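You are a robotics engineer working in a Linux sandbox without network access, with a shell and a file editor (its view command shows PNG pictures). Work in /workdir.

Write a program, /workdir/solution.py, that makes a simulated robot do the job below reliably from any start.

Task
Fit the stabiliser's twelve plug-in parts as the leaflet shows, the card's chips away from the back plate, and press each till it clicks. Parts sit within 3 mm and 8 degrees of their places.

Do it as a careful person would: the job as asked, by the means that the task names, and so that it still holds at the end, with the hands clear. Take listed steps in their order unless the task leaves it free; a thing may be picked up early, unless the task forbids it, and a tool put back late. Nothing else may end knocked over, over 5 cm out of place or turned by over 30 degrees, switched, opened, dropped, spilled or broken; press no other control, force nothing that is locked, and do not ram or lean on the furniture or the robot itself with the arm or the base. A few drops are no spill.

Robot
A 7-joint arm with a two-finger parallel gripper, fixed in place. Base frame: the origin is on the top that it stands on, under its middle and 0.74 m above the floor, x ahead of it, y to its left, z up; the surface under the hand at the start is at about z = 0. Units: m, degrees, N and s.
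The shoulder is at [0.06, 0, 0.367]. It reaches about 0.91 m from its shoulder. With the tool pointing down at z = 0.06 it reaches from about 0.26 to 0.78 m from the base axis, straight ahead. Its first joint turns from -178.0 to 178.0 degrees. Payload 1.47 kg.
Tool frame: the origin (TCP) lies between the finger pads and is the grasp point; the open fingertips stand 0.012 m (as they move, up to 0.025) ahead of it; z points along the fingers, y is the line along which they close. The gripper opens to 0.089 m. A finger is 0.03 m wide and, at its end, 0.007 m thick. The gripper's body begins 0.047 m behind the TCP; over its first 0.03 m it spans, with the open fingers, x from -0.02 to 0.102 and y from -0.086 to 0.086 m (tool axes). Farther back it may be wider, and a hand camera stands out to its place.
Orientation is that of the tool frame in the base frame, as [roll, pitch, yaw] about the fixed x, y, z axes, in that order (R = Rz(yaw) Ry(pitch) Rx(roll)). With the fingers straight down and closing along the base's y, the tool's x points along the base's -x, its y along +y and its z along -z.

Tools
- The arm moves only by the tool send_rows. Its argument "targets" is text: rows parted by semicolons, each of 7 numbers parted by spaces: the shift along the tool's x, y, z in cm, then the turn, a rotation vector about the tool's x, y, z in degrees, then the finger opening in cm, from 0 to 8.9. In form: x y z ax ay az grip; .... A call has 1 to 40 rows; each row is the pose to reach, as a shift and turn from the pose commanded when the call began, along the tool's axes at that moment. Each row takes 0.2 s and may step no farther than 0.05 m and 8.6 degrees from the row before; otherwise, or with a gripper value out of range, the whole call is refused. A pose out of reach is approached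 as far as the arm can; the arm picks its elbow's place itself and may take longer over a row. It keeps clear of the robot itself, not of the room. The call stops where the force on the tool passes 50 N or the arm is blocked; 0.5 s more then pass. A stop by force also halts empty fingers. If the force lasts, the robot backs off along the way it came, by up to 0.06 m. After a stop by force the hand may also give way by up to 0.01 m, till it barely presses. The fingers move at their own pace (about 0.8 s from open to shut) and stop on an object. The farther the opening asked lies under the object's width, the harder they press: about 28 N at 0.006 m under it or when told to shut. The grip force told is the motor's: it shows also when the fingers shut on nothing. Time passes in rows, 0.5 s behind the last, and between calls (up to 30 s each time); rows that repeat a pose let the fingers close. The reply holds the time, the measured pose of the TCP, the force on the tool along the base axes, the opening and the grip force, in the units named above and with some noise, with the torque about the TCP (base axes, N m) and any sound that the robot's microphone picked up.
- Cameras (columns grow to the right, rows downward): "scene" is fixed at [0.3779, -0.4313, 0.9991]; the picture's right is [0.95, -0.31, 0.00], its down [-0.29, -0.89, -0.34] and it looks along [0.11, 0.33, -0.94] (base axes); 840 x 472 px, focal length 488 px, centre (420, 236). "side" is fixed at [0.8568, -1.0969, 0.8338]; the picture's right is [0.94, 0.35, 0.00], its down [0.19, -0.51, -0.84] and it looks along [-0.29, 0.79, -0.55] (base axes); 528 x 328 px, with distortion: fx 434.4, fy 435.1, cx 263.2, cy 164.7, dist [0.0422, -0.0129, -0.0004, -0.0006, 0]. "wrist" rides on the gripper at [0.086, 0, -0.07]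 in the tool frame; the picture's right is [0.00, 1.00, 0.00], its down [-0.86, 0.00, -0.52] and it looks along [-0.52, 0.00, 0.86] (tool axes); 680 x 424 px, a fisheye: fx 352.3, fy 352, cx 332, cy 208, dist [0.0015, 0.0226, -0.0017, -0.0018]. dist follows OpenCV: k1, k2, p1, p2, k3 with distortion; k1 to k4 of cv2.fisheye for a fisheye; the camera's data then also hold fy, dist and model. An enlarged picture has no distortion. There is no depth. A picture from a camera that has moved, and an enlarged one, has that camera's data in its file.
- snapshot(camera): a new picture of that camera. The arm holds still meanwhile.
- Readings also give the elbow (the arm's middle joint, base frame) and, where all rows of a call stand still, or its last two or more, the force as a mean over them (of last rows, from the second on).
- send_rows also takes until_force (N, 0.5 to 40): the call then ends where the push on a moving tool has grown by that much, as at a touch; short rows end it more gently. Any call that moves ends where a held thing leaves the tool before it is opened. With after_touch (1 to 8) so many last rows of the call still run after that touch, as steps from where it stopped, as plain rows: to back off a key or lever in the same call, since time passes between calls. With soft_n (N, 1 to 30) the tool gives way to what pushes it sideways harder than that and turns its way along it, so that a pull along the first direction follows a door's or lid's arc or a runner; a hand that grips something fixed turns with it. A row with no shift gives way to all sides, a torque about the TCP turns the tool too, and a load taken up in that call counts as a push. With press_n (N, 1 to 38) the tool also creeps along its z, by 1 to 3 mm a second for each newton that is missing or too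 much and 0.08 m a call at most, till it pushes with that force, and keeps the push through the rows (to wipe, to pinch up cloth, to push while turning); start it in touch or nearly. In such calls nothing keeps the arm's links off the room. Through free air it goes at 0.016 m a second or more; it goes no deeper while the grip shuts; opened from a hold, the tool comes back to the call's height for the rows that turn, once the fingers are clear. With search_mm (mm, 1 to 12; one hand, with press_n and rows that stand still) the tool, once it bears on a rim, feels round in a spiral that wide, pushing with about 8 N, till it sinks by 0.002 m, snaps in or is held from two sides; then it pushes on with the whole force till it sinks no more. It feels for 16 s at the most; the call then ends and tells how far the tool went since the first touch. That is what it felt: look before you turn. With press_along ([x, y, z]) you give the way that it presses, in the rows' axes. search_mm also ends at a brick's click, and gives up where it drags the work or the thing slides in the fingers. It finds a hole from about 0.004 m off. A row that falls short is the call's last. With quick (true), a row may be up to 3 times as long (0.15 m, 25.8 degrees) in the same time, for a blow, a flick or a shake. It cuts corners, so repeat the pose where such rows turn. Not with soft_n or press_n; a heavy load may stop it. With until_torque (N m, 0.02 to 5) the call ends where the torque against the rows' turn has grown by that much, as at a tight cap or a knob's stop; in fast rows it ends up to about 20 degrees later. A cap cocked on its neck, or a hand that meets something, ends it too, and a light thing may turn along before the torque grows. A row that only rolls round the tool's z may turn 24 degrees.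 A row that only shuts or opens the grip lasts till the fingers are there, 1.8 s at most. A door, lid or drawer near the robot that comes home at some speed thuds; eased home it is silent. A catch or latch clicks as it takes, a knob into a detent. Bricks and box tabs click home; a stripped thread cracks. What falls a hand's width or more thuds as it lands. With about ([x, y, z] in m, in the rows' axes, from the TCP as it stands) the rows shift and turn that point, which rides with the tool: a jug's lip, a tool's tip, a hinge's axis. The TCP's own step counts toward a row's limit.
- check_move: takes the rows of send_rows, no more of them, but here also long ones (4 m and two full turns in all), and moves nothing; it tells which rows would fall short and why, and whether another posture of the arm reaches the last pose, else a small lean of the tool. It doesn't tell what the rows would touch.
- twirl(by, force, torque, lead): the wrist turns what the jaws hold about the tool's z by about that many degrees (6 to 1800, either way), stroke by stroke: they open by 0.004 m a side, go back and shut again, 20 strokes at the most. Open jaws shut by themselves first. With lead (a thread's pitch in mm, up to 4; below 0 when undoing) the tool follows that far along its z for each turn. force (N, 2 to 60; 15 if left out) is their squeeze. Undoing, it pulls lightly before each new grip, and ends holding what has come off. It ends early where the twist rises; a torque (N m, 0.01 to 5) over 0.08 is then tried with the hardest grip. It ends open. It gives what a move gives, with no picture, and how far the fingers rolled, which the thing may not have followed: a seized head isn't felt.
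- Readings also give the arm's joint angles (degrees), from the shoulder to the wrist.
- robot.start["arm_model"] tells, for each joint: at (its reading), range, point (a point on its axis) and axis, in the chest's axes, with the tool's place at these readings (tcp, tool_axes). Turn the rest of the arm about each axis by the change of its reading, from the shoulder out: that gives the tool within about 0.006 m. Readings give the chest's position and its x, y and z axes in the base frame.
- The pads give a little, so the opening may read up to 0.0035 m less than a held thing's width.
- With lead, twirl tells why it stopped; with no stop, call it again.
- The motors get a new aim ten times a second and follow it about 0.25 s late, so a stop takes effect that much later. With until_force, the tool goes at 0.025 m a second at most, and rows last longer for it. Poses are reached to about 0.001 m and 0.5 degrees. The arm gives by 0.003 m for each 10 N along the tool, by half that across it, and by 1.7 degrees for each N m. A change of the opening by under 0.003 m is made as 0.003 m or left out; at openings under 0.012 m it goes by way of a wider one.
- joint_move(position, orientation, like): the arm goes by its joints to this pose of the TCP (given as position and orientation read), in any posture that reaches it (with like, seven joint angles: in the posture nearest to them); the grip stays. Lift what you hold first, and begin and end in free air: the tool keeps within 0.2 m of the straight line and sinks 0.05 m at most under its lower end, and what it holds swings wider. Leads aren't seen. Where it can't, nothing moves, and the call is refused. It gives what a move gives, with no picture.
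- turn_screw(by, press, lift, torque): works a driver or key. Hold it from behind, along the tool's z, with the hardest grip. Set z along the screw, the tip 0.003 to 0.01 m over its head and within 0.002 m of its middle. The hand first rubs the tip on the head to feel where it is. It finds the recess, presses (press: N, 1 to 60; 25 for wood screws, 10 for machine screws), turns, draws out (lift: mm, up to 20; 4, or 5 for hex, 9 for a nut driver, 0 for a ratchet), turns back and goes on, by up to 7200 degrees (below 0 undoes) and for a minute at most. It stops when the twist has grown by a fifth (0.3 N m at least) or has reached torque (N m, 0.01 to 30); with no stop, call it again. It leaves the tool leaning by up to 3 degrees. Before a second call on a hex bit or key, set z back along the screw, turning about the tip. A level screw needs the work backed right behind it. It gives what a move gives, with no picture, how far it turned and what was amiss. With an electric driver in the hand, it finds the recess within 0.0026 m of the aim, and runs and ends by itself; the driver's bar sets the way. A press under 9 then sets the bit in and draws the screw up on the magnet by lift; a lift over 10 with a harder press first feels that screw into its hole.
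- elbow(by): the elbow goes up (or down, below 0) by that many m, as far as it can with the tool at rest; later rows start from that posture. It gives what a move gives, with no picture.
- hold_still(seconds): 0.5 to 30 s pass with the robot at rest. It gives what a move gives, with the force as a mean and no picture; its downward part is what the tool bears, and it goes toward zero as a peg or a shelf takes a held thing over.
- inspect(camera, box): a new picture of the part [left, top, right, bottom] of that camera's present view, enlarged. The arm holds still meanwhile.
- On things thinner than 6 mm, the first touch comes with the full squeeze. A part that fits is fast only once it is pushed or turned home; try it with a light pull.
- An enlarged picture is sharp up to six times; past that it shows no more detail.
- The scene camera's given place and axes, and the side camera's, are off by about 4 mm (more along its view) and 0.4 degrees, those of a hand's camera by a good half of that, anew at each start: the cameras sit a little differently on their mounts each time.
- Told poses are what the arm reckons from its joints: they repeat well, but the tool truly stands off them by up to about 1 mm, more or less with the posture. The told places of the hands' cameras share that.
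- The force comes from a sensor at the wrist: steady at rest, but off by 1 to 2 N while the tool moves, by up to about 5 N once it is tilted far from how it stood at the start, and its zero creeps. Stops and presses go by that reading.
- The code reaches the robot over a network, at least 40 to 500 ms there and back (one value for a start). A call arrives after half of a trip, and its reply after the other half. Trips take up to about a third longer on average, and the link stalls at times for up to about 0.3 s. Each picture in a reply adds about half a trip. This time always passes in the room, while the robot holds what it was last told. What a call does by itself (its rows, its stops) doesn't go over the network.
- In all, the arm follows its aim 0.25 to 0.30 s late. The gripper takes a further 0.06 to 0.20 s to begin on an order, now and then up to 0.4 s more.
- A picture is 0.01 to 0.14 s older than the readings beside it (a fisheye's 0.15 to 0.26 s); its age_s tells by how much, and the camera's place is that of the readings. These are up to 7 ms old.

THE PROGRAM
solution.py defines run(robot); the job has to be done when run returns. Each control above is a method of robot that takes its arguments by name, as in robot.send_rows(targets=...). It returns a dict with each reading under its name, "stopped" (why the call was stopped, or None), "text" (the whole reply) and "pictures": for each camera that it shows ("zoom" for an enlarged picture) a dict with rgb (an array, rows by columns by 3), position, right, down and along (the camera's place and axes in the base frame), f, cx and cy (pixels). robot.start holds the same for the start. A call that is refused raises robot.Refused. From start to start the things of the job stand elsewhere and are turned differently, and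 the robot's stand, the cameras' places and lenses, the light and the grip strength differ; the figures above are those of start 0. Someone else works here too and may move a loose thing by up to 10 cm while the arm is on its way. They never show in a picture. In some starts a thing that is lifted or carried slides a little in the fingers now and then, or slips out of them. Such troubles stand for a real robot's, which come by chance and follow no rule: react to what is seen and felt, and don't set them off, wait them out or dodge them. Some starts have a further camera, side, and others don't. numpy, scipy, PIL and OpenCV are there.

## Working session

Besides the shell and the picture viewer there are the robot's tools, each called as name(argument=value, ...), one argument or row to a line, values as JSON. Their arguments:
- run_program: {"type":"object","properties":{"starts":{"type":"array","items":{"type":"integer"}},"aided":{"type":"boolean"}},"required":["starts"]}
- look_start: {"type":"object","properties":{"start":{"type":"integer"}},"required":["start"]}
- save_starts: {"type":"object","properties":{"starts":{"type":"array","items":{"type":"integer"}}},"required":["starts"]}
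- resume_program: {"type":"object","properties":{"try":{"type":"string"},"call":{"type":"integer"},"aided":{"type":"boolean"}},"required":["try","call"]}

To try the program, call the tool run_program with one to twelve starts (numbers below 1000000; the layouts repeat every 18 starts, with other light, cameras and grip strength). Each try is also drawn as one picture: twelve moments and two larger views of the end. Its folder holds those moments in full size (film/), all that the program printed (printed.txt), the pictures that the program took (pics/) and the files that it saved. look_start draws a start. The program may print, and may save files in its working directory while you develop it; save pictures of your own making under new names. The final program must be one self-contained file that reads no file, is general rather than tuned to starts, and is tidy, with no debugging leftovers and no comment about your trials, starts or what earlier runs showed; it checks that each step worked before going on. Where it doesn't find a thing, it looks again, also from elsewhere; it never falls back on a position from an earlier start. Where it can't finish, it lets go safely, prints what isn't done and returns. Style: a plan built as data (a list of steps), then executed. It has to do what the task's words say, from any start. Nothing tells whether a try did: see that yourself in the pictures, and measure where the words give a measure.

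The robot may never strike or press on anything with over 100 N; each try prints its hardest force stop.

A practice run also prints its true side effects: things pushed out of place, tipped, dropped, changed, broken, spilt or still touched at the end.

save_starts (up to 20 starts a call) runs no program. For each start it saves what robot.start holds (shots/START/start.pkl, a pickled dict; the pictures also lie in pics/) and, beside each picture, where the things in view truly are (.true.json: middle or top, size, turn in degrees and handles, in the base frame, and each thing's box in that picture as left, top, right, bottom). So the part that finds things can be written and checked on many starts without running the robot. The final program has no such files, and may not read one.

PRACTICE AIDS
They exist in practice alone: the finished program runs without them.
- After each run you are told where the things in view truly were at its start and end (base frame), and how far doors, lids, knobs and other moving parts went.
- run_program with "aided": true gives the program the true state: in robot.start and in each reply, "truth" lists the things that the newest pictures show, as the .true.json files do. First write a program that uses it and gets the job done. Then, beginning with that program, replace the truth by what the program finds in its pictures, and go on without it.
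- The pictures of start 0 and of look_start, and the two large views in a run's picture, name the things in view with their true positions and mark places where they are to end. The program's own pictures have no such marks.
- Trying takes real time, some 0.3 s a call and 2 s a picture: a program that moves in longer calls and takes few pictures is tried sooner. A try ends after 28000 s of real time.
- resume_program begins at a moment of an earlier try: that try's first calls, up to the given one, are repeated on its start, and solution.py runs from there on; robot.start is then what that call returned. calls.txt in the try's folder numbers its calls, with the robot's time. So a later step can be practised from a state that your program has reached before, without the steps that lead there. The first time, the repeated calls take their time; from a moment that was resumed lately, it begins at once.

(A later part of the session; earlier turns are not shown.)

```bash
cd /workdir; cat src/60_hand.py src/90_job.py src/99_run.py
```

```text
# --------------------------------------------------------------------------- driving the robot


class Trouble(Exception):
    """A step did not go as it should; it may be tried again."""


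class Dropped(Trouble):
    """The fingers have lost what they held."""


def in_rows(way, pace=25.0):
    """Evenly spaced poses along a way, at most `pace` mm and 6.5 degrees apart."""
    legs = [untwist(inv(A) @ B) for A, B in zip(way, way[1:])]
    lengths = [max(np.linalg.norm(v[:3]) / pace, np.linalg.norm(v[3:]) / 6.5, 1e-6) for v in legs]
    marks = np.cumsum([0] + lengths)
    stops = np.interp(np.linspace(0, marks[-1], int(marks[-1]) + 2)[1:-1], marks, range(len(way)))
    return [way[int(s)] @ twist(legs[int(s)] * (s % 1)) for s in stops] + [way[-1]]


class Hand:
    """The robot's controls in base-frame poses, with the latest readings."""

    def __init__(self, robot):
        self.robot, start = robot, robot.start
        self.arm = Arm(start)
        self.lenses = start["pictures"]
        self.clicks = 0
        self.note(start)
        self.told_mount = inv(self.pose) @ camera_pose(self.lenses["wrist"])
        self.camera_error = {name: np.eye(4) for name in self.lenses}
        self.gains = {name: np.ones(3) for name in self.lenses}
        self.aim, self.grip = self.pose, self.opening

    @property
    def mount(self):
        return self.told_mount @ self.camera_error["wrist"]

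    def note(self, reply):
        spin = Rotation.from_euler("xyz", reply["orientation"], degrees=True)
        self.pose = pose(spin.as_matrix(), np.array(reply["position"]) * 1000)
        self.joints = np.array(reply["joint angles"])
        self.force = np.array(reply["wrist_force"])
        self.opening, self.squeeze = reply["width"] * 1000, reply["grip_force"]
        self.stopped = reply["stopped"]
        self.clicks += any(sound in str(reply.get("heard")) for sound in ("snap", "click"))

    def send(self, poses, grip=None, **options):
        """One call of rows through the given poses."""
        self.grip = self.grip if grip is None else float(np.clip(grip, 0, 89))
        steps = [untwist(inv(self.aim) @ T) * [.1, .1, .1, 1, 1, 1] for T in poses]
        rows = ";".join(" ".join(f"{v:.4f}" for v in (*step, self.grip / 10)) for step in steps)
        self.note(self.robot.send_rows(targets=rows, **options))
        distance, angle = apart(poses[-1], self.pose)
        loaded = self.stopped or "press_n" in options or distance > 2 or angle > 1.5
        self.aim = self.pose if loaded else poses[-1] @ twist(0.2 * untwist(inv(poses[-1]) @ self.pose))
        if "left the tool" in str(self.stopped):
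            raise Dropped("it slipped out of the fingers")

    def through(self, rows, grip=None, **options):
        """Rows, in as few calls as they allow; True if nothing stopped them."""
        while rows:
            near = itertools.takewhile(lambda T: apart(self.aim, T)[1] < 120, rows[:40])
            count = max(len(list(near)), 1)
            self.send(rows[:count], grip, **options)
            if self.stopped:
                return False
            distance, angle = apart(self.pose, rows[count - 1])
            if distance > 8 or angle > 5:
                raise Trouble("the arm fell short of its aim")
            rows = rows[count:] and in_rows([self.aim, rows[count]], 45) + rows[count + 1:]
        return True

    def line(self, target, grip=None, pace=25.0, **options):
        return self.through(in_rows([self.aim, target], pace), grip, **options)

    def travel(self, target, room, grip=None, load=None):
        """Go to the target by the lowest way that clears the room; load: points that ride along."""
        joints, strain = self.arm.solve(target[None])
        if not np.isfinite(strain[0]):
            raise Trouble("the arm does not reach there")
        q = np.linspace(self.joints, joints[0], int(np.abs(joints[0] - self.joints).max() / 1.5) + 2)
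        path = self.arm.forward(q)[0]
        path[0], path[-1] = self.aim, target
        openings = sorted((self.opening, self.opening if grip is None else grip))
        gap = np.minimum(room.gap(path, openings, 12), room.arm_gap(self.arm, q))
        if load is not None:
            gap = np.minimum(gap, room.headroom(place_all(path, load), 12).min(1))
        if apart(self.aim, target)[0] > 120:    # something may have been put down unseen
            lowest = place_all(path, gripper_clouds(*map(round, openings))[0] if load is None else load)
            gap = np.minimum(gap, lowest[..., 2].min(1) - (55 if load is None else 28))
        if gap.min() < -300:
            raise Trouble("there is no free way there")
        along = np.cumsum([0] + [max(d, 2 * a) for d, a in map(apart, path[:-1], path[1:])])
        beyond = np.maximum(np.abs(along[:, None] - along) - 15, 0)
        path[:, 2, 3] = np.maximum(path[:, 2, 3], np.where(
            gap < 14, path[:, 2, 3] + 14 - gap - 0.6 * beyond, -np.inf).max(1))
        pace = 40 if load is None else 25
        if apart(self.aim, path[0])[0] > 1:
            self.line(path[0])
        rows = in_rows([self.aim, *path[1:]], pace)
        if apart(path[-1], target)[0] > 1:
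            rows += [path[-1]] + in_rows([path[-1], target], 15)
        if self.stopped or not self.through(rows + [target], grip):
            raise Trouble(f"the arm was stopped on its way: {self.stopped}")

    def home_in(self, target):
        """Take out what the arm has fallen short of a pose nearby."""
        for _ in range(3):
            distance, angle = apart(self.pose, target)
            if distance < 0.3 and angle < 0.3:
                break
            self.send([self.aim @ inv(self.pose) @ target] * 2)

    def fingers(self, opening):
        self.send([self.aim] * 2, opening)

    def press(self, force, **options):
        """Push straight down with that force."""
        self.send([self.aim] * 8, press_n=force, press_along=(-self.aim[2, :3]).tolist(), **options)

    def straighten(self):
        """Bring the elbow back up, where the rows have let it stray. The hand must be in free air."""
        joints, strain = self.arm.solve(self.aim[None])
        if np.isfinite(strain[0]) and np.abs(joints[0] - self.joints).max() > 20:
            angles = Rotation.from_matrix(self.aim[:3, :3]).as_euler("xyz", degrees=True)
            with contextlib.suppress(self.robot.Refused):
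                self.note(self.robot.joint_move(position=(self.aim[:3, 3] / 1000).tolist(),
                                                orientation=angles.tolist(), like=joints[0].tolist()))

    def settle(self):
        self.note(self.robot.hold_still(seconds=0.5))

    def look(self, points=None, camera="wrist"):
        """An enlarged picture that holds the given points, or None if they are out of view."""
        lens, error = self.lenses[camera], self.camera_error[camera]
        low, high = np.zeros(2), np.array(lens["rgb"].shape[1::-1])
        if points is not None:
            place = self.pose @ self.mount if camera == "wrist" else camera_pose(lens) @ error
            pixels = raw_pixels(lens, place, points)
            middle = (pixels.min(0) + pixels.max(0)) / 2
            half = np.maximum(np.ptp(pixels, axis=0) / 2, 40)
            low, high = np.maximum(middle - half, low), np.minimum(middle + half, high)
        if (high - low).min() < 20:
            return None
        picture = self.robot.inspect(camera=camera, box=[int(v) for v in (*low, *high)])["pictures"]["zoom"]
        told = camera_pose(picture)
        view = View(balanced(picture["rgb"], self.gains[camera]), told @ error, picture["f"],
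                    np.array([picture["cx"], picture["cy"]]))
        view.robot = [(body, self.pose) for body in fingers(*[round(self.opening)] * 2)]
        if camera == "wrist":
            view.tool = told @ inv(self.told_mount)
        else:
            joints = self.arm.forward(self.joints)[1][0]
            view.robot += [(HAND, self.pose)] + [(ARM_PIECE, shift(*point)) for a, b in zip(joints, joints[1:])
                                                 for point in np.linspace(a, b, 4)]
        return view

# --------------------------------------------------------------------------- handling the parts


def over(tool, height):
    """The tool drawn back, as nearly upward as lets the fingers slide off what is between them."""
    closing = tool[:3, 1]
    return shift(*height * unit(Z - closing[2] * closing)) @ tool


class Fitter:
    """Moves the parts from where they lie into their sockets."""

    def __init__(self, robot, parts):
        self.hand = Hand(robot)
        self.bench = Bench(parts)
        self.eyes = Eyes(self.hand, self.bench)
        self.planner = Planner(self.hand.arm, self.bench)
        self.held = None    # the pose, in the tool's frame, of the part between the fingers

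    def fit(self, part):
        """Get a part into its socket, with as many new holds and new tries as that takes."""
        troubles = []
        for _ in range(20):
            try:
                self.eyes.locate(part)
                if self.bench.in_mouth(part):
                    return self.press_home(part)
                move = self.planner.next_move(part)
                self.pick(part, move)
                if move.kind == "seat":
                    return self.insert(part, move)
                self.put_down(part, move.target, move.leave_opening)
            except (Trouble, self.hand.robot.Refused) as trouble:
                troubles.append(str(trouble))
                print(f"{part.name}: {trouble}")
                self.let_go(part)
                if troubles.count(troubles[-1]) > 4:
                    raise
        raise Trouble("no hold on it suits its socket")

    def pick(self, part, move):
        hand = self.hand
        hand.travel(over(part.pose @ move.spin @ move.grasp, 45), self.bench.room(), move.take_opening)
        hand.straighten()
        hand.settle()
        self.eyes.glance(part)
        tool = part.pose @ move.spin @ move.grasp
        hand.line(over(tool, 30), pace=10)
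        if not hand.line(over(tool, 2), pace=4, until_force=5):
            raise Trouble("the fingers met something on their way down")
        hand.home_in(over(tool, 2))
        short = hand.aim @ inv(hand.pose)
        hand.through([short @ over(tool, height) for height in (1.3, 0.6, 0, 0)], until_force=3)
        off = untwist(inv(hand.pose) @ tool)
        hand.fingers(0)
        if not -min(3.8, move.width - 0.6) < hand.opening - move.width < 1.5:
            raise Trouble("the fingers did not close on it")
        self.held = twist(off * [1, 0, 1, 0, 1, 0]) @ inv(move.grasp)
        part.pose = None
        hand.line(over(hand.aim, 25), pace=6)

    def carry(self, part, target):
        """Bring the held part to a pose, and see there how it sits in the fingers."""
        self.hand.travel(target @ inv(self.held), self.bench.room(), load=apply(self.held, cloud(part.body, 4)))
        self.hand.settle()
        self.held = self.eyes.in_hand(part, self.held)

    def release(self, part, opening):
        part.pose = self.hand.pose @ self.held
        self.held = None
        self.hand.fingers(opening)
        self.hand.line(over(self.hand.aim, 45), pace=10)

    def put_down(self, part, target, opening):
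        hand = self.hand
        self.carry(part, shift(z=20) @ target)
        tool = target @ inv(self.held)
        if hand.line(shift(z=3) @ tool, pace=4, until_force=4):
            hand.through([shift(z=z) @ tool for z in np.arange(2.5, -8, -0.4)], until_force=2)
        self.release(part, opening)

    def insert(self, part, move):
        hand, bench = self.hand, self.bench
        spin = pose((inv(bench.chassis @ part.seat) @ move.target)[:3, :3])
        clicks = hand.clicks
        for _ in range(3):
            self.carry(part, shift(z=part.travel + 12) @ bench.chassis @ part.seat @ spin)
            seat = self.eyes.socket(part, self.held) @ part.seat @ spin
            mouth = shift(z=part.travel + 3) @ seat @ inv(self.held)
            if hand.line(mouth, pace=4, until_force=5):
                hand.home_in(mouth)
            hand.press(24, search_mm=4)
            height = (hand.pose @ self.held)[2, 3] - seat[2, 3]
            if hand.clicks > clicks or height < part.travel - 2:
                break
            hand.line(shift(z=12) @ hand.aim, pace=4)
        else:
            raise Trouble("it does not go into its socket")
        self.release(part, move.leave_opening)
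        if hand.clicks == clicks:
            return self.press_home(part)
        self.confirm(part)

    def press_home(self, part):
        """Press a part that stands in its socket's mouth down with the shut fingertips."""
        hand, bench = self.hand, self.bench
        top = apply(part.seat, part.body.middle + Z * (part.body.high - part.body.middle))
        tools = np.array([bench.chassis @ shift(*top) @ turn(Z, yaw) @ DOWN @ shift(z=-tip(0))
                          for yaw in range(0, 360, 45)])
        room = bench.room(part)
        cost = self.planner.rate(np.eye(4)[None], tools, 0, room)[0]
        if not np.isfinite(cost.min()):
            raise Trouble("the fingertips cannot get at it")
        tool = tools[cost.argmin()]
        clicks = hand.clicks
        hand.travel(shift(z=part.travel + 20) @ tool, bench.room(), grip=0)
        hand.line(tool, pace=2, until_force=3)
        hand.press(30)
        height = hand.pose[2, 3] - tool[2, 3]
        hand.line(shift(z=45) @ hand.aim, pace=10)
        hand.fingers(60)
        if hand.clicks == clicks and abs(height) > 1.3:
            raise Trouble("it does not click home")
        self.confirm(part)

    def confirm(self, part):
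        part.pose = self.bench.chassis @ part.seat
        if not self.eyes.seated(part):
            raise Trouble("it is not seen in its place")
        part.fitted = True

    def let_go(self, part):
        """After trouble: put down what the fingers still hold, and draw them back."""
        hand = self.hand
        if self.held is not None and hand.opening > 0.6:
            with contextlib.suppress(Trouble):
                hand.line(shift(z=25) @ hand.aim, pace=6)
                attitudes = [turn(Z, yaw) @ pose((hand.pose @ self.held)[:3, :3]) for yaw in range(0, 360, 30)]
                targets = self.planner.set_down(part, attitudes)
                target = targets[self.eyes.effort(shift(z=80) @ targets @ inv(self.held), self.bench.room()).argmin()]
                self.put_down(part, target, hand.opening + 12)
        self.held = None
        hand.fingers(hand.opening + 6)
        hand.line(over(hand.aim, max(110 - hand.aim[2, 3], 10)), pace=10)

    def finish(self):
        self.eyes.park()


# --------------------------------------------------------------------------- the job


def make_plan(fitter, parts):
    """The job as a list of steps: what each is called, and the action that does it."""
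    return [
        ("find the stabiliser", fitter.eyes.calibrate),
        ("look over the loose parts", fitter.eyes.survey),
        *((f"fit the {part.name}", functools.partial(fitter.fit, part)) for part in parts),
        ("take the hand clear", fitter.finish),
    ]


def run(robot):
    parts = leaflet_parts()
    fitter = Fitter(robot, parts)
    plan = make_plan(fitter, parts)
    for number, (name, action) in enumerate(plan):
        try:
            action()
        except (Trouble, robot.Refused) as trouble:
            print(f"Could not {name}: {trouble}.")
            print("Not done:", "; ".join(name for name, _ in plan[number:]))
            return
    print("All twelve parts are fitted.")
```

```bash
cd /workdir; cat src/31_colours.py src/32_solids.py src/35_models.py
```

```text
# --------------------------------------------------------------------------- colours

HUES = {    # hue, its spread, and the weakest and strongest tint that count as the colour
    "blue": (183, 12, 0.35, 1.6), "orange": (1, 7, 0.56, 1.8), "red": (-27, 7, 0.45, 1.9),
    "yellow": (25, 5, 0.65, 1.9), "brass": (20, 7, 0.5, 1.8), "green": (105, 24, 0.33, 1.1),
    "mat": (95, 28, 0.08, 0.22), "wood": (8, 9, 0.2, 0.62),
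}
GREYS = {   # least and most warmth, least and most brightness
    "black": (-0.06, 0.1, 0, 85), "grey": (-0.09, 0.06, 80, 999), "white": (-0.06, 0.09, 80, 999),
    "clear": (-0.08, 0.14, 80, 999), "steel": (-0.07, 0.07, 0, 999), "robot": (-0.07, 0.07, 0, 999),
}
LOOK_ALIKES = {"orange": ["wood", "brass"], "brass": ["wood", "yellow", "orange"], "yellow": ["brass"],
               **dict.fromkeys(GREYS, list(GREYS))}
MAT_COLOUR = np.array([87, 100, 88])
WOOD_TINT = np.array([0.27, 0.04])


def tint(rgb):
    """Warmth and greenness, which stay the same in light and shade."""
    r, g, b = np.moveaxis(np.log(np.asarray(rgb, np.float32) + 4), -1, 0)
    return np.stack([(r - b) / 2 ** .5, (2 * g - r - b) / 6 ** .5], -1)


def likeness(tints, colour):
    """From 0 to 1, how much the tints look like the named colour."""
    if colour in GREYS:
        coolest, warmest = GREYS[colour][:2]
        off = np.square((tints - np.clip(tints, (coolest, -0.05), (warmest, 0.055))) / 0.02).sum(-1)
    else:
        hue, spread, weakest, strongest = HUES[colour]
        strength = np.linalg.norm(tints, axis=-1)
        nearest = np.clip(strength, weakest, strongest)
        off = ((strength - nearest) / (0.2 * nearest + 0.01)) ** 2 + (wrap(heading(tints) - hue) / spread) ** 2
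    return np.exp(-off / 2)


def tinged(rgb, colour):
    """From 0 to 1, how much the pixels look like that colour on a face that mirrors the wooden table."""
    shares = (0.5, 1.0) if colour == "black" else (0.35,) if colour in GREYS else (0.6,)
    like = np.max([likeness(tint(rgb) - share * WOOD_TINT, colour) for share in shares], 0)
    return like * np.clip((70 - rgb.mean(-1)) / 20, 0, 1) if colour == "black" else like

# --------------------------------------------------------------------------- solids


class Solid:
    """A convex solid of one colour."""

    def __init__(self, points, colour):
        self.points, self.colour = np.array(points, float), colour
        hull = ConvexHull(self.points)
        same = np.abs(hull.equations[:, None] - hull.equations).max(-1) < 1e-4
        first, face = np.unique(same.argmax(1), return_inverse=True)
        self.planes = hull.equations[first]
        edges = sorted((*sorted(np.delete(hull.simplices[i], k)), *sorted((face[i], face[j])))
                       for i, around in enumerate(hull.neighbors) for k, j in enumerate(around)
                       if face[i] < face[j])
        self.edges = self.points[np.array(edges)[:, :2]]
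        self.flanks = self.planes[np.array(edges)[:, 2:], :3]

    def depth(self, points):
        return -(points @ self.planes[:, :3].T + self.planes[:, 3]).max(-1)

    def moved(self, T):
        twin = object.__new__(Solid)
        twin.points, twin.colour = apply(T, self.points), self.colour
        twin.planes = self.planes @ inv(T)
        twin.edges, twin.flanks = apply(T, self.edges), self.flanks @ T[:3, :3].T
        return twin


def block(x, y, z, colour, bevel=0.0):
    """A box between the given limits; a single number is a width centred on zero."""
    limits = np.array([(-v / 2, v / 2) if np.isscalar(v) else v for v in (x, y, z)], float)
    signs = np.array(list(itertools.product((-1, 1), repeat=3)))
    middle, half = limits.mean(1), np.ptp(limits, axis=1) / 2
    insets = bevel * (1 - np.eye(3)) if bevel else np.zeros((1, 3))
    return Solid(np.vstack([middle + signs * (half - inset) for inset in insets]), colour)


def turned(profile, colour, sides=32):
    """A round solid about z from (radius, height) pairs."""
    angles = np.arange(sides) * 2 * np.pi / sides
    return Solid([(r * np.cos(a), r * np.sin(a), z) for r, z in profile for a in angles], colour)


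def placed(solids, x=0.0, y=0.0, z=0.0):
    return [solid.moved(shift(x, y, z)) for solid in solids]


class Body:
    """Solids that move together, with marks: lines that show on their faces."""

    def __init__(self, solids, marks=()):
        self.solids, self.marks = list(solids), list(marks)
        self.colours = np.array([s.colour for s in solids])
        self.planes = np.vstack([s.planes for s in solids])
        self.first_plane = np.cumsum([0] + [len(s.planes) for s in solids[:-1]])
        self.edges = np.vstack([s.edges for s in solids])
        self.flanks = np.vstack([s.flanks for s in solids])
        self.points = np.vstack([s.points for s in solids])
        self.low, self.high = self.points.min(0), self.points.max(0)
        self.middle = (self.low + self.high) / 2
        self.radius = np.linalg.norm(self.points - self.middle, axis=1).max()
        self.area = np.sort(self.high - self.low)[1:].prod()    # of its broadest side

    @functools.lru_cache(None)
    def surface(self, spacing):
        """Evenly spread points on the outside of the body, their normals, colours and areas."""
        found = []
        for solid in self.solids:
            low, size = solid.points.min(0), np.ptp(solid.points, axis=0)
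            counts = np.maximum(np.rint(size / spacing), 1).astype(int)
            cell = size / counts
            grid = low + (np.moveaxis(np.indices(counts), 0, -1) + 0.5) * cell
            for axis, sign in itertools.product(range(3), (-1, 1)):
                starts, way = np.take(grid, 0, axis).reshape(-1, 3), sign * np.eye(3)[axis]
                front = solid.planes[solid.planes[:, :3] @ way > 0.05]
                reach = -(starts @ front[:, :3].T + front[:, 3]) / (front[:, :3] @ way)
                points, normals = starts + reach.min(1)[:, None] * way, front[reach.argmin(1), :3]
                keep = (np.abs(normals).argmax(1) == axis) & (solid.depth(points) > -0.01)
                for other in self.solids:
                    keep &= other.depth(points + normals / 10) < 0
                areas = cell.prod() / cell[axis] / np.abs(normals[keep, axis])
                found.append((points[keep], normals[keep], np.full(keep.sum(), solid.colour, "U8"), areas))
        return [np.concatenate(column) for column in zip(*found)]

    def cast(self, eye, rays):
        """Distance along each ray to the body (inf: it misses), the solid and the normal met."""
        slope = (rays @ self.planes[:, :3].T).astype(np.float32)
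        slope[slope == 0] = 1e-9
        reach = -(self.planes[:, :3] @ eye + self.planes[:, 3]).astype(np.float32) / slope
        entering = np.where(slope < 0, reach, -np.inf)
        enter = np.maximum.reduceat(entering, self.first_plane, 1)
        leave = np.minimum.reduceat(np.where(slope > 0, reach, np.inf), self.first_plane, 1)
        enter[(enter > leave) | (enter < 0)] = np.inf
        distance = enter.min(1)
        return distance, enter.argmin(1), self.planes[(entering == distance[:, None]).argmax(1), :3]


def cast(view, pixels, things):
    """Distance, colour and normal of what the pixels show among (body, pose) pairs."""
    rays = view.rays(pixels)
    distance, colour = np.full(len(rays), np.inf), np.full(len(rays), "", dtype="U8")
    normal = np.zeros((len(rays), 3))
    for body, T in things:
        towards = apply(T, body.middle) - view.eye
        near = np.flatnonzero(np.linalg.norm(np.cross(rays, towards), axis=1) < body.radius)
        if len(near):
            d, solid, n = body.cast(apply(inv(T), view.eye), rays[near] @ T[:3, :3])
            first = d < distance[near]
            hit = near[first]
            distance[hit], colour[hit] = d[first], body.colours[solid[first]]
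            normal[hit] = n[first] @ T[:3, :3].T
    return distance, colour, normal


# --------------------------------------------------------------------------- the stabiliser
# The chassis frame lies on the table under the chassis's middle, y towards the back plate.

MAT = 11.0          # top of the job board
BOARD_TOP = 23.1    # top of the circuit board
MAT_X, MAT_Y = (-328.5, 329), (-160.8, 137.3)


def rim(width, depth, wall, z, colour):
    sides = [block(wall, depth, z, colour).moved(shift(x=s * (width - wall) / 2)) for s in (-1, 1)]
    ends = [block(width - 2 * wall, wall, z, colour).moved(shift(y=s * (depth - wall) / 2)) for s in (-1, 1)]
    return sides + ends


def fuse_holder():
    clip = [block(7, 14.8, (27, 30.5), "brass"), block(7, (-7.4, -5.4), (27, 38.5), "brass"),
            block(7, (5.4, 7.4), (27, 38.5), "brass")]
    solids = [block(49.2, 49.2, (BOARD_TOP, 27), "black")]
    for end, y in itertools.product((-1, 1), (-12.95, 12.95)):
        solids += placed(clip, 13.9 * end, y) + placed([block(3, 10, (27, 36), "black")], 20.9 * end, y)
    return solids


RELAY_SOCKET = [block(23.9, 29.5, (BOARD_TOP, 33), "black")]
SOCKETS = {  # place on the circuit board, shape
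    "blue relay": ((-84.5, 3.8), RELAY_SOCKET),
    "orange relay": ((-37.75, 3.8), RELAY_SOCKET),
    "black relay": ((9.0, 3.8), RELAY_SOCKET),
    "fuse cover": ((-71.55, -59.9), fuse_holder()),
    "control card": ((71.7, 9.75), [block(47.3, 9.5, (BOARD_TOP, 31.1), "white")]),
    "green link block": ((-4.8, -71.75), [block(25.5, 13.4, (BOARD_TOP, 30.1), "green")]),
    "grey link block": ((42.0, -71.75), [block(20.7, 13.4, (BOARD_TOP, 30.1), "grey")]),
    "trimmer cap": ((89.6, -61.9), [turned([(8, BOARD_TOP), (8, 32.1)], "grey"),
                                    turned([(2.95, 32.1), (2.95, 43.1), (2.2, 43.9)], "brass")]),
    "heat sink": ((41.85, -32.0), [block(10.1, 4.7, (BOARD_TOP, 38.5), "black", 0.4)]),
    "pilot lamp": ((-7.9, -37.0), [turned([(10, BOARD_TOP), (10, 31)], "black")]),
}
CIRCUIT_BOARD = Body([block((-109.3, 109.4), (-89.7, 31.6), (21.5, BOARD_TOP), "green")]
                     + [s for place, shape in SOCKETS.values() for s in placed(shape, *place)])
FRAME = Body(rim(260.6, 210.7, 9.3, (MAT, 18), "wood") + rim(240, 190, 2.5, (MAT, 21.5), "steel")
             + [block(236, 186, (MAT, 13), "steel"), block(240, (92, 95), (MAT, 56.5), "steel")])
TRANSFORMER = Body([block((-103.5, -20), (47.8, 77.8), (13, 60.5), "steel"),
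                    block((-86, -38), (36, 91), (22, 52), "yellow", 5)])
WIRES = Body([block((-38, 108), (28, 58), (20, 40), "mixed")])
NESTS = [Body(placed(shape, x, y)) for x, y, shape in (
    (-184.7, -32, rim(49, 16, 2.5, (MAT, 21), "wood")), (-254.7, -32, rim(49, 16, 2.5, (MAT, 21), "wood")),
    (189.6, 56.3, [block(57, 15.3, (MAT, 18.6), "wood")]), (175, -12, rim(28, 17, 3.5, (MAT, 16), "wood")),
    (239.8, -12, rim(23, 17, 3.5, (MAT, 16), "wood")), (174.6, -76.8, [turned([(11, MAT), (11, 16)], "wood")]))]
JOB_BOARD = Body([block((-326.8, 327.4), (-159.1, 135.5), (10, MAT), "mat"), block(MAT_X, MAT_Y, (0, 10), "wood")])
LEAFLET = Body([Solid([(x, y, z) for x in (-232, 232) for y, z in ((160, 0), (345, 268), (356, 268), (356, 0))],
                      "mixed")])
WALL = Body([block(1400, (378, 450), (0, 2000), "white")])
LABEL = Body([block((-325, -277), (102, 132), (MAT, MAT + 0.1), "mixed")])
SCENERY = [JOB_BOARD, FRAME, TRANSFORMER, WIRES, CIRCUIT_BOARD, LEAFLET, LABEL, *NESTS]
LANDMARKS = Body([solid for body in (JOB_BOARD, FRAME, CIRCUIT_BOARD, *NESTS) for solid in body.solids])


def relay(colour):
    blades = [block(0.8, 4.4, (0, 7), "brass").moved(shift(x, y)) for x in (-6, 6) for y in (-7.35, 0, 7.35)]
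    return Body([block(21, 28, (7, 38), colour, 1), *blades])


def link_block(width, colour):
    return Body([block(width, 13, (7, 23), colour, 1), block(width - 1.6, 8.4, (0, 7.6), colour, 0.5)])


def heat_sink():
    seams = [((-7.6, 16.6), (7.6, 16.6)), ((-7.6, 2), (-7.6, 24)), ((7.6, 2), (7.6, 24))]
    return Body([block(27.8, 10, (0, 26), "white", 0.5)],
                [[(x, y, z) for x, z in seam] for seam in seams for y in (-5, 5)])


FUSE = Body([turned([(4.6, -18.9), (5.1, -18.4), (5.1, 18.4), (4.6, 18.9)], "white").moved(turn(Y, 90))])
COVER = Body([block(54, 54, (0, 23), "clear")])
CARD = Body([block(53.6, 1.8, (8, 46), "green"), block(40, 1.8, (0, 8), "brass"),
             block((-22, -2), (-4.1, -0.9), (16, 23.7), "black"), block((4.2, 13), (-4, -0.9), (12, 17.5), "black"),
             block((15, 22.8), (-7, -0.9), (13.7, 24.4), "blue", 0.3)])
CAP = Body([turned([(9.7, 0), (9.7, 11.2)], "yellow"), turned([(9.4, 11.2), (9.4, 15), (8.4, 16)], "yellow")])
LAMP = Body([turned([(8, 8), (8, 22), (5, 25)], "red"), turned([(5.2, 0), (5.95, 0.8), (5.95, 8)], "brass")])


@dataclass(eq=False)
class Part:
    """A plug-in part. Its frame stands as the part does when fitted: z up, y to the back plate."""
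    name: str
    body: Body
    seat: np.ndarray        # in the chassis frame
    travel: float           # from the socket's mouth to the seat
    widths: dict            # between the faces that the pads may take, by axis
    turns: int = 2          # how many ways round it fits
    axis: int = None        # of a round part
    nests: tuple = ()       # poses in the job board's nests, in the chassis frame
    pose: np.ndarray = None  # in the base frame, while it is known
    fitted: bool = False

    @property
    def colour(self):
        return self.body.colours[0]

    @property
    def place(self):
        return apply(self.pose, self.body.middle)

    def spins(self):
        """The turns that leave it as it is."""
        rolls = range(0, 360, 20) if self.axis is not None else [0]
        return np.array([turn(Z, 360 * i / self.turns) @ turn(np.eye(3)[self.axis or 0], roll)
                         for i in range(self.turns) for roll in rolls])

    def angle(self, A, B):
        """How far two poses are turned apart, leaving out turns that do not show."""
        traces = np.einsum("ij,kji->k", (inv(A) @ B)[:3, :3], self.spins[:, :3, :3])
        return np.degrees(np.arccos(np.clip((traces.max() - 1) / 2, -1, 1)))


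def leaflet_parts():
    """The twelve parts in the order of the leaflet's steps."""
    def seat(name, z, y=0.0):
        return shift(*SOCKETS[name][0], z) @ shift(y=y)

    def part(name, body, z, *rest, **options):
        return Part(name, body, seat(name, z), *rest, **options)

    fuse = dict(widths={0: 37.8, 1: 10.2}, axis=0, nests=(shift(-184.8, -32, 22.9), shift(-254.8, -32, 22.9)))
    return [
        *(part(f"{colour} relay", relay(colour), 26, 7, {0: 21, 1: 28, 2: 38}) for colour in ("blue", "orange", "black")),
        Part("rear fuse", FUSE, seat("fuse cover", 35.6, 12.95), 7, **fuse),
        Part("front fuse", FUSE, seat("fuse cover", 35.6, -12.95), 7, **fuse),
        part("fuse cover", COVER, BOARD_TOP, 18, {0: 54, 1: 54}, turns=4),
        part("control card", CARD, BOARD_TOP, 8, {1: 1.8}, turns=1, nests=(shift(190, 58.1, MAT) @ turn(X, 1.2),)),
        part("green link block", link_block(22, "green"), BOARD_TOP, 7, {0: 22, 1: 13, 2: 23}),
        part("grey link block", link_block(17, "grey"), BOARD_TOP, 7, {0: 17, 1: 13, 2: 23}),
        part("trimmer cap", CAP, 32.1, 12, {1: 19.4}, turns=1, axis=2),
        part("heat sink", heat_sink(), BOARD_TOP, 15.5, {0: 27.8, 1: 10, 2: 26}),
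        part("pilot lamp", LAMP, BOARD_TOP, 8, {1: 16, 2: 25}, turns=1, axis=2),
    ]


# --------------------------------------------------------------------------- the gripper

PAD_WIDTH, PAD_LENGTH = 30, 30
HAND = Body([block(40, 130, (-80, -47), "robot"), block((20, 102), 64, (-100, -47), "robot"),
             block((-42, 42), 100, (-175, -77), "robot"), block((-54, -30), 70, (-148, -97), "robot")])


def tip(opening):
    """How far the fingertips stand ahead of the TCP; the fingers swing on links."""
    return 25.3 - 55.7 + np.sqrt(55.7 ** 2 - ((opening - 17) / 2) ** 2)


@functools.lru_cache(None)
def fingers(narrow, wide):
    """The space that both fingers sweep between two openings: their pads, and the links behind."""
    ahead, inner, outer = max(tip(narrow), tip(wide)), narrow / 2, wide / 2
    pad = [block(PAD_WIDTH, (inner, outer + 7), (ahead - 40, ahead), "robot"),
           block(14, (inner + 7, outer + 13), (ahead - 45, ahead - 11), "robot")]
    link = [Solid([(x, y, z) for x in (-17, 17) for y, z in (
        (inner, ahead - 40), (outer + 22, ahead - 38), (outer + 42, -42), (outer + 42, -50), (8, -50))], "robot")]
    return tuple(Body(side + [s.moved(turn(Z, 180)) for s in side]) for side in (pad, link))


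STAND = Body([block((-150, 140), (-140, 228), (60, 112), "robot"),     # with the berth that the arm gives it
              *placed([turned([(75, 100), (75, 420)], "robot")], 60, 0),
              *placed([turned([(38, 100), (38, 1000)], "robot")], -103, 163)])
ARM_PIECE = Body([block(160, 160, 160, "robot", 40)])
```

```bash
cd /workdir; cat src/65_bench.py src/70_eyes.py src/80_grasps.py
```

```text
# --------------------------------------------------------------------------- what stands where


def ball(point, radius):
    return np.asarray(point) + radius * np.vstack([np.eye(3), -np.eye(3)])


class Bench:
    """The chassis and the parts, as far as they are known."""

    def __init__(self, parts):
        self.parts = parts
        self.chassis = self.bare_room = self.walled_room = None

    def set_chassis(self, chassis):
        self.chassis = chassis
        for part in self.parts:
            if part.fitted:
                part.pose = chassis @ part.seat
        self.bare_room = Room(chassis, self.scenery())
        self.walled_room = self.bare_room.plus([(WALL, chassis), (STAND, np.eye(4))])

    def at(self, x, y, z):
        return apply(self.chassis, (x, y, z))

    def ground(self, points):
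        """The height of the surface under the points; narrow things do not count."""
        around = points[:, None] + level_grid((-14, 15), (-14, 15), 0, 7).reshape(-1, 3)
        under = around[..., 2] - self.bare_room.headroom(around, 0)
        on_mat = self.bare_room.headroom(points * [1, 1, 0], 0) < 0
        return np.where(on_mat, np.maximum(np.percentile(under, 30, axis=1, method="lower"), MAT), 0)

    def in_mouth(self, part):
        """Whether the part stands upright in or on its own socket."""
        seat = self.chassis @ part.seat
        off = part.place - apply(seat, part.body.middle)
        return np.hypot(*off[:2]) < 2.5 and off[2] < part.travel + 1 and part.angle(seat, part.pose) < 12

    def scenery(self):
        return [(body, self.chassis) for body in SCENERY]

    def placed_parts(self, without=None):
        return [(p.body, p.pose) for p in self.parts if p.pose is not None and p is not without]

    def room(self, without=None):
        return self.walled_room.plus(self.placed_parts(without))

    def in_sight(self, view, without=None):
        """All that a view may show: (body, pose) pairs."""
        return [*self.scenery(), (STAND, np.eye(4)), *self.placed_parts(without), *view.robot]

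# --------------------------------------------------------------------------- looking


class Eyes:
    """Takes the pictures, and keeps the bench up to date from them."""

    def __init__(self, hand, bench):
        self.hand, self.bench = hand, bench
        self.ruled_out = {}

    def stands(self, point, distance, yaws, leans):
        """Tool poses from which the wrist camera sees the point just above the fingers."""
        spot = apply(self.hand.mount, distance * unit(np.array([0, -0.2, 1])))
        return np.array([shift(*point) @ turn(Z, yaw) @ turn(Y, -lean) @ DOWN @ shift(*-spot)
                         for yaw, lean in zip(yaws, leans)])

    def effort(self, tools, room):
        """How awkward the poses are to take from here (inf: impossible)."""
        joints, strain = self.hand.arm.solve(tools)
        gap = np.minimum(room.gap(tools, (89, 89), 12), room.arm_gap(self.hand.arm, joints))
        gap = np.minimum(gap, place_all(tools, gripper_clouds(89, 89)[0])[..., 2].min(1) - 50)
        return np.where(gap > 20, strain + np.abs(joints - self.hand.joints).max(1) / 150, np.inf)

    def stand(self, tool, room):
        self.hand.travel(tool, room, grip=89)
        self.hand.straighten()
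        self.hand.settle()

    def close_up(self, point, radius, earlier=(), part=None, distance=175):
        """A wrist picture of the place, from a side that the earlier ones did not take."""
        hand, room = self.hand, self.bench.room()
        yaws, leans = np.array(list(itertools.product(range(0, 360, 30), (-15, 3, 22, 45)))).T
        tools = np.vstack([self.stands(point, d, yaws, leans) for d in (distance, distance + 60)])
        eyes = (tools @ hand.mount)[:, :3, 3]
        cost = self.effort(tools, room) + np.repeat([0, 0.8], len(yaws))
        cost += np.abs(np.degrees(np.arccos(unit(eyes - point)[:, 2])) - 20) / 40
        for view in earlier:
            cosine = np.clip(unit(eyes - point) @ unit(view.eye - point), -1, 1)
            cost += np.maximum(0, 32 - np.degrees(np.arccos(cosine))) / 8
        lines = eyes[:, None, None] + np.linspace(0.5, 0.95, 30)[:, None, None] * (
            ball(point, 8)[[0, 1, 3, 4]] - eyes[:, None, None])
        cost += 4 * (self.bench.room(part).headroom(lines, 0) < 0).any(1).mean(1)
        if not np.isfinite(cost.min()):
            raise Trouble("the camera cannot get there")
        self.stand(tools[cost.argmin()], room)
        return hand.look(ball(point, radius))

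    def park(self):
        """Swing the arm off the board, out of the scene camera's way."""
        way = heading(self.bench.at(0, -600, 0))
        self.stand(turn(Z, way) @ shift(400, 0, 260) @ DOWN, self.bench.room())

    def overview(self):
        """Scene pictures of the job board and the table around it."""
        self.park()
        tiles = [[self.bench.at(x + dx, y + dy, 20) for dx in (-165, 165) for dy in (-150, 150)]
                 for x in (-265, 0, 265) for y in (-195, 40)]
        return [view for view in (self.hand.look(np.array(tile), "scene") for tile in tiles) if view]

    def board_views(self):
        """Wrist pictures of the circuit board from several sides."""
        hand, room, views = self.hand, self.bench.room(), []
        middle = self.bench.at(0, -30, BOARD_TOP)
        corners = np.array([self.bench.at(x, y, 20) for x in (-135, 135) for y in (-110, 50)])
        for yaw, lean in ((-130, 5), (-65, -15), (0, 45), (0, -10), (65, 25), (130, -5)):
            tools = self.stands(middle, 230, heading(middle) + yaw + np.array([0, 15, -15, 0]), [lean] * 3 + [20])
            cost = self.effort(tools, room) + [0, 0.3, 0.3, 1]
            if np.isfinite(cost.min()):
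                self.stand(tools[cost.argmin()], room)
                views.append(hand.look(corners))
        return views

    def find_chassis(self):
        """Find the chassis roughly in the scene camera's whole picture."""
        hand = self.hand
        for swing in (0, 35, -70):
            if swing:   # the arm may hide it
                above = shift(z=max(300 - hand.aim[2, 3], 0)) @ hand.aim
                hand.through(in_rows([hand.aim, above, turn(Z, swing) @ above]))
            score, chassis = match_chassis(hand.look(camera="scene"), shift(x=450), 560, range(0, 360, 5), 8)
            if score > 0.3:
                self.bench.set_chassis(chassis)
                self.park()
                score, chassis = match_chassis(hand.look(camera="scene"), chassis, 40, range(-6, 7), 4)
                if score > 0.4:
                    return self.bench.set_chassis(chassis)
        raise Trouble("the stabiliser is not to be seen")

    def balance(self, camera, views):
        gains = colour_gains(views, self.bench.in_sight)
        self.hand.gains[camera] = self.hand.gains[camera] * gains
        for view in views:
            view.rgb = balanced(view.rgb, gains)

    def calibrate(self):
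        """Find the chassis, and learn from it how each camera's colours and place are off."""
        hand, bench = self.hand, self.bench
        hand.camera_error = {name: np.eye(4) for name in hand.lenses}
        self.find_chassis()
        views = self.board_views()
        if len(views) < 3:
            raise Trouble("the wrist camera cannot get round the circuit board")
        bench.set_chassis(match_chassis(views[0], bench.chassis, 24, range(-4, 5), 2)[1])
        self.balance("wrist", views)
        chassis, hand.camera_error["wrist"], agreed = fit_mount(views, bench.chassis, hand.told_mount)
        if agreed < 0.55:
            raise Trouble("the wrist camera's pictures do not suit the circuit board")
        bench.set_chassis(chassis)
        views = self.overview()
        self.balance("scene", views)
        seen, agreed = self.landmarks(views, (10, 10, 6, 0.4, 0.4, 0.5), (16, 10, 5, 2.5, 1.5))
        if agreed < 0.55:
            raise Trouble("the scene camera's pictures do not suit the job board")
        hand.camera_error["scene"] = inv(views[0].pose) @ chassis @ inv(seen) @ views[0].pose

    def landmarks(self, views, spreads, reaches):
        """The chassis pose that suits scene pictures, and how well."""
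        def others(view):
            return [(TRANSFORMER, self.bench.chassis), *self.bench.placed_parts(), *view.robot]
        return fit(views, LANDMARKS, self.bench.chassis, others, about(LANDMARKS), spreads, reaches)[:2]

    def survey(self):
        """Bring the job board and the loose parts up to date from the scene camera."""
        for again in (False, True):
            if again:
                self.find_chassis()
            views = self.overview()
            seen, agreed = self.landmarks(views, (10, 10, 0.01, 0.01, 0.01, 2), (12, 6, 3, 1.5))
            if agreed > 0.55:
                break
        else:
            raise Trouble("the job board is not to be made out")
        distance, angle = apart(self.bench.chassis, seen)
        if distance > 1.5 or angle > 0.4:
            self.bench.set_chassis(seen)
        self.search(views)

    def sweep(self):
        """Look for the loose parts with the wrist camera, place by place."""
        views = []
        for x, y in ((-270, -130), (-270, 70), (-90, 120), (90, 120), (270, 70),
                     (270, -130), (90, -220), (0, -30), (-90, -220)):
            with contextlib.suppress(Trouble):
                views.append(self.close_up(self.bench.at(x, y, 20), 150, distance=260))
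        self.search(views)

    def search(self, views):
        """Check each loose part's place in the views, and look for those that are not there."""
        bench = self.bench

        def sight(part, place):
            view = max(views, key=lambda v: v.shows(v.project(ball(place, 35))).sum() + v.scale(place) / 10)
            return identify(part, [view], place, bench)

        loose = sorted((part for part in bench.parts if not part.fitted), key=lambda part: -part.body.area)
        for part in loose:
            if part.pose is not None and self.cover(part, views) < 0.1:
                part.pose = None
        grid = apply(bench.chassis, level_grid((-440, 440), (-360, 200), 22, 2.5))
        missing = [part for part in loose if part.pose is None]
        backdrops = [Backdrop(view, view.project(grid), grid, bench.in_sight(view), 2.5) for view in views if missing]
        for part in missing:
            taken = [(other.place, np.sqrt(other.body.area) / 2) for other in bench.parts if other.pose is not None]
            places = likely_places(part, backdrops, grid, taken + self.ruled_out.get(part, []))
            places += [apply(bench.chassis @ nest, part.body.middle) for nest in part.nests]
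            found = [s for s in (sight(part, place) for place in places) if s.outline > 0.4 and s.cover > 0]
            if found:
                part.pose = max(found, key=lambda s: s.merit + s.cover).pose

    def cover(self, part, views):
        """How well the colours in the best of the views bear out the part's pose."""
        things = functools.partial(self.bench.in_sight, without=part)
        return max((Silhouettes(part.body, [view], part.place, things).cover(part.pose)
                    for view in views if view.shows(view.project(part.place), 10)), default=-1)

    def study(self, part):
        """Take the part's exact pose from close-ups; False if it is not where it was thought to be."""
        views, place = [], part.place
        for count in range(1, 5):
            views.append(self.close_up(place, part.body.radius + 14, views, part))
            sighting = identify(part, views[-3:], place, self.bench)
            if sighting.cover < -0.3 and count > 1:
                return False
            if sighting.outline > 0.4 and sighting.cover > -0.3:
                part.pose = sighting.pose
                place = part.place
            if count > 1 and sighting.merit > (0.88, 0.75, 0.65)[count - 2]:
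                return True
        return False

    def locate(self, part):
        """Make sure of where and how a loose part lies, searching ever wider for it."""
        self.ruled_out = {part: []}
        for search in (lambda: None, self.survey, self.survey, self.sweep, self.survey, self.sweep):
            search()
            if part.pose is not None:
                place = part.place
                if self.study(part):
                    return
                self.ruled_out[part] = [(place, 12)] if search == self.survey else []
                part.pose = None
        raise Trouble("it is not to be found")

    def glance(self, part):
        """Check from just above a part that it still lies there, and set its pose right."""
        view = self.hand.look(ball(part.place, part.body.radius + 10))
        things = functools.partial(self.bench.in_sight, without=part)
        sighting = refine(part, [view], part.pose, things, (1.5, 1.5, 0.1, 0.1, 0.1, 2))
        cover = Silhouettes(part.body, [view], part.place, things).cover(sighting.pose)
        distance, angle = apart(part.pose, sighting.pose)
        if sighting.outline < 0.4 or cover < -0.3 or distance > 3.5 or angle > 6:
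            raise Trouble("it no longer lies where it was seen")
        part.pose = sighting.pose

    def in_hand(self, part, held):
        """The pose of a held part in the tool's frame, set right from the wrist camera's picture."""
        middle = shift(*part.body.middle)
        place = (self.hand.pose @ held @ middle)[:3, 3]
        view = self.hand.look(ball(place, part.body.radius + 16))
        things = functools.partial(self.bench.in_sight, without=part)
        sight = untwist(inv(view.tool) @ shift(*place - view.eye) @ view.tool)
        facing = view.tool @ turn(Y, np.degrees(np.arctan2(sight[0], sight[2])))
        seen = refine(part, [view], view.tool @ held, things, (1.5, 0.3, 0.03, 0.3, 2, 0.3), facing)
        if seen.outline < 0.5:      # it may have slid or swung between the pads
            for x, z, swing in itertools.product((-5, 0, 5), (0, 5, 10), (-24, -12, 0, 12, 24)):
                slid = view.tool @ shift(x, 0, z) @ turn(Y, swing) @ held
                other = refine(part, [view], slid, things, (3, 0.3, 3, 0.3, 8, 0.3), view.tool, (4, 2, 1))
                seen = max(seen, replace(other, outline=other.outline - 0.2), key=lambda s: s.outline)
        change = untwist(inv(view.tool @ held @ middle) @ seen.pose @ middle)
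        slight = np.linalg.norm(change[:3]) < 2 and np.linalg.norm(change[3:]) < 4
        trust = 0 if seen.outline < 0.45 else 0.5 if slight else 1
        return held @ middle @ twist(trust * change) @ inv(middle)

    def socket(self, part, held):
        """The chassis pose as the wrist camera shows it from above the part's socket."""
        bench = self.bench
        view = self.hand.look(ball((bench.chassis @ part.seat)[:3, 3], 65))
        others = [(FRAME, bench.chassis), (TRANSFORMER, bench.chassis), (part.body, view.tool @ held),
                  *bench.placed_parts(part), *view.robot]
        seen, agreed, _ = fit([view], CIRCUIT_BOARD, bench.chassis, lambda view: others, about(CIRCUIT_BOARD),
                              (2, 2, 0.2, 0.05, 0.05, 0.3), (3, 2, 1))
        if agreed < 0.45:
            raise Trouble("the socket is not where it was seen")
        return seen

    def seated(self, part):
        """Whether close-ups show the part in its seat."""
        things = functools.partial(self.bench.in_sight, without=part)
        self.hand.settle()
        views = [self.hand.look(ball(part.place, part.body.radius + 14))]
        for more in (False, True, True):
            if more:
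                views.append(self.close_up(part.place, part.body.radius + 14, views, part))
            sighting = refine(part, views, part.pose, things, (1.5, 1.5, 1.5, 1, 1, 1))
            if sighting.outline > 0.45 and apart(part.pose, sighting.pose)[0] < 2.5:
                return True
        return False

# --------------------------------------------------------------------------- choosing a grasp


@functools.lru_cache(None)
def grasps(part, axis):
    """Tool poses, in the part's frame, that close on it along an axis, and how poor each hold is."""
    width = part.widths[axis]
    points, normals, _, areas = part.body.surface(1.2)
    along = points[:, axis] - (width / 2 if axis == 2 else 0)
    face = (np.abs(along + width / 2) < 0.15) & (normals[:, axis] < -0.9)
    proud = np.abs(along) > width / 2 + 0.5
    middle = np.array([0, 0, width / 2 if axis == 2 else np.average(points[face, 2], weights=areas[face])])
    closing = (turn(Z, 90), np.eye(4), turn(X, 90))[axis]
    side, depth = (a.reshape(-1, 1) for a in np.meshgrid(np.arange(-12, 13, 4), np.arange(-14, 20)))

    def under_pad(local, margin):
        across, behind = np.abs(local[:, 0] - side), depth - local[:, 2]
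        return (across < PAD_WIDTH / 2 + margin) & (behind > -margin) & (behind < PAD_LENGTH + margin)

    tools, costs = [], []
    for yaw, lean in itertools.product((0, 180), range(-180, 180, 5)):
        frame = shift(*middle) @ closing @ turn(Z, yaw) @ turn(Y, lean) @ DOWN
        local = apply(inv(frame), points)
        touched = under_pad(local[face], -1) * areas[face]
        share = np.minimum(touched.sum(1) / min(areas[face].sum(), 160), 1)
        patch = touched @ points[face] / np.maximum(touched.sum(1, keepdims=True), 1e-9)
        off_middle = np.linalg.norm(np.delete(patch - middle, axis, 1), axis=1)
        cost = 2.5 * (1 - share) + off_middle / 12 + np.abs(side[:, 0]) / 16 + np.maximum(depth[:, 0] - 10, 0) / 10
        for i in np.flatnonzero((share > 0.25) & ~under_pad(local[proud], 2).any(1)):
            tools.append(frame @ shift(side[i, 0], 0, depth[i, 0] - tip(width)))
            costs.append(cost[i])
    return np.array(tools), np.array(costs)


@dataclass
class Move:
    """One way of taking a part from where it lies to somewhere else."""
    cost: float
    width: float
    spin: np.ndarray        # the part's pose is first turned by this
    grasp: np.ndarray       # the tool in the part's frame
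    target: np.ndarray      # the part's pose at the end
    take_opening: float
    leave_opening: float
    kind: str = ""


class Planner:
    """Picks the next move for a part: into its socket if a grasp allows that, else a step towards it."""
    SPACINGS = ((16, 3, 0.0), (10, 2, 0.5), (6, 1, 1.3))    # opening to spare, margin beside it, cost

    def __init__(self, arm, bench):
        self.arm, self.bench = arm, bench
        self.last_move = None

    @staticmethod
    def plausible(tools, width):
        """Which tool poses keep the gripper off a bare table."""
        rise = tools[..., 2, :]
        lowest = rise[..., 3] + tip(width) * rise[..., 2] - PAD_WIDTH / 2 * np.abs(rise[..., 0])
        return (np.abs(rise[..., 1]) < 0.6) & (rise[..., 0] > -0.67) & (rise[..., 2] < -0.35) & (lowest > 0)

    def rate(self, poses, tools, width, room):
        """For each grasp: its least cost among the part's poses, that pose's index and the opening."""
        placings = (poses[:, None] @ tools).reshape(-1, 4, 4)
        cost, opening = np.full(len(placings), np.inf), np.zeros(len(placings))
        left = np.flatnonzero(self.plausible(placings, width))
        for spare, margin, price in self.SPACINGS:
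            if len(left):
                gap = room.gap(placings[left], (width, width + spare), margin, stride=15)
                if (gap > 0.7).any():
                    gap[gap > 0.7] = room.gap(placings[left[gap > 0.7]], (width, width + spare), margin)
                price = np.where(gap > 0.7, price + 0.4 * np.maximum(3 - gap, 0), np.inf)
                better = price < cost[left]
                cost[left[better]], opening[left[better]] = price[better], width + spare
                left = left[gap < 2]
        free = np.flatnonzero(np.isfinite(cost))
        if len(free):
            kinds = np.round(placings[free, :3] * [20, 20, 20, 0.02]).reshape(len(free), -1)
            _, first, kind = np.unique(kinds, axis=0, return_index=True, return_inverse=True)
            joints, strain = self.arm.solve(placings[free[first]])
            cost[free] += np.where(room.arm_gap(self.arm, joints) > 10, strain / 2, np.inf)[kind.ravel()]
        cost, opening = cost.reshape(len(poses), -1), opening.reshape(len(poses), -1)
        which = cost.argmin(0)
        return cost.min(0), which, opening[which, np.arange(len(tools))]

    def best(self, part, targets, room, lean_limit, bound):
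        """The cheapest move to any of the targets, if there is one that costs less than the bound."""
        choice = None
        for axis, width in part.widths.items():
            tools, cost = grasps(part, axis)
            starts, ends = most_level(levelled(part) @ part.spins, axis), most_level(targets, axis)
            if axis == part.axis:   # rolling it comes to the same as leaning the tool
                starts, ends = starts[:1], ends[np.abs(ends[:, 2, 2]) > 0.999]
            if not len(ends) or abs(ends[0, 2, axis]) > 0.05:
                continue
            at_end = ends[:, None] @ tools
            lean = np.degrees(np.arccos(np.clip(-at_end[..., 2, 2], -1, 1))).min(0)
            cost = cost + lean / min(lean_limit, 90)
            use = self.plausible(starts[:, None] @ tools, width).any(0) & self.plausible(at_end, width).any(0)
            order = np.flatnonzero(use & (lean < lean_limit))
            order = order[np.argsort(cost[order])]
            for batch in np.array_split(order, len(order) // 100 + 1):
                if not len(batch) or cost[batch[0]] + 0.3 > bound:
                    break
                take, start, take_opening = self.rate(starts, tools[batch], width, room)
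                total = cost[batch] + take
                hopeful = np.flatnonzero(total < bound)
                if len(hopeful):
                    leave, end, leave_opening = self.rate(ends, tools[batch[hopeful]], width, room)
                    k = (total[hopeful] + leave).argmin()
                    i = hopeful[k]
                    if total[i] + leave[k] < bound:
                        bound = total[i] + leave[k]
                        choice = Move(bound, width, inv(part.pose) @ starts[start[i]], tools[batch[i]],
                                      ends[end[k]], take_opening[i], leave_opening[k])
        return choice

    def work_spot(self, part):
        """A free place on the table in front of the job board, at a handy reach."""
        spots = np.array([self.bench.at(x, y, 0) for x in range(-240, 241, 40) for y in (-250, -290)])
        cost = np.abs(np.linalg.norm(spots, axis=1) - 500)
        for other in self.bench.parts:
            if other is not part and other.pose is not None:
                cost += 10 * np.maximum(120 - np.linalg.norm(spots - other.place, axis=1), 0)
        return spots[cost.argmin()]

    def set_down(self, part, attitudes):
        """Poses of the part at the work spot; the attitudes' x points away from the robot."""
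        spot = self.work_spot(part)
        poses = shift(*spot) @ turn(Z, heading(spot)) @ np.array(attitudes)
        poses[:, :2, 3] += spot[:2] - place_all(poses, part.body.middle[None])[:, 0, :2]
        poses[:, 2, 3] -= place_all(poses, part.body.points)[..., 2].min(1)
        return poses

    def next_move(self, part):
        room = self.bench.room(part)
        seats = self.bench.chassis @ part.seat @ part.spins
        upright = self.set_down(part, [turn(Z, yaw) for yaw in range(0, 360, 30)])
        lying = self.set_down(part, [turn(Z, yaw) @ turn(Y, -90) @ turn(Z, roll)
                                     for yaw in (-20, 0, 20) for roll in range(0, 360, 90)])
        choice = None
        for kind, targets, detour in (("seat", seats, 0), ("seat", shift(z=4.5) @ seats, 1.5),
                                      ("upright", upright, 5), ("lying", lying, 9)):
            detour += 6 * (kind != "seat" and self.last_move in ((part, kind), (part, "upright")))
            move = self.best(part, targets, room, 12 if kind == "seat" else 180, (choice.cost if choice else 30) - detour)
            if move:
                choice = replace(move, cost=move.cost + detour, kind=kind)
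        if not choice:
            raise Trouble("the fingers cannot get at it")
        self.last_move = part, choice.kind
        return choice


def levelled(part):
    """The part's pose; a round one is rolled so that its y is level."""
    if part.axis is None or abs(part.pose[2, part.axis]) > 0.95:
        return part.pose
    rolls = part.pose @ np.array([turn(np.eye(3)[part.axis], roll) for roll in np.arange(0, 180, 0.25)])
    return rolls[np.abs(rolls[:, 2, 1]).argmin()]


def most_level(poses, axis):
    """Those of the poses in which the axis is nearest to level."""
    slopes = np.abs(poses[:, 2, axis])
    return poses[slopes < slopes.min() + 0.05]
```

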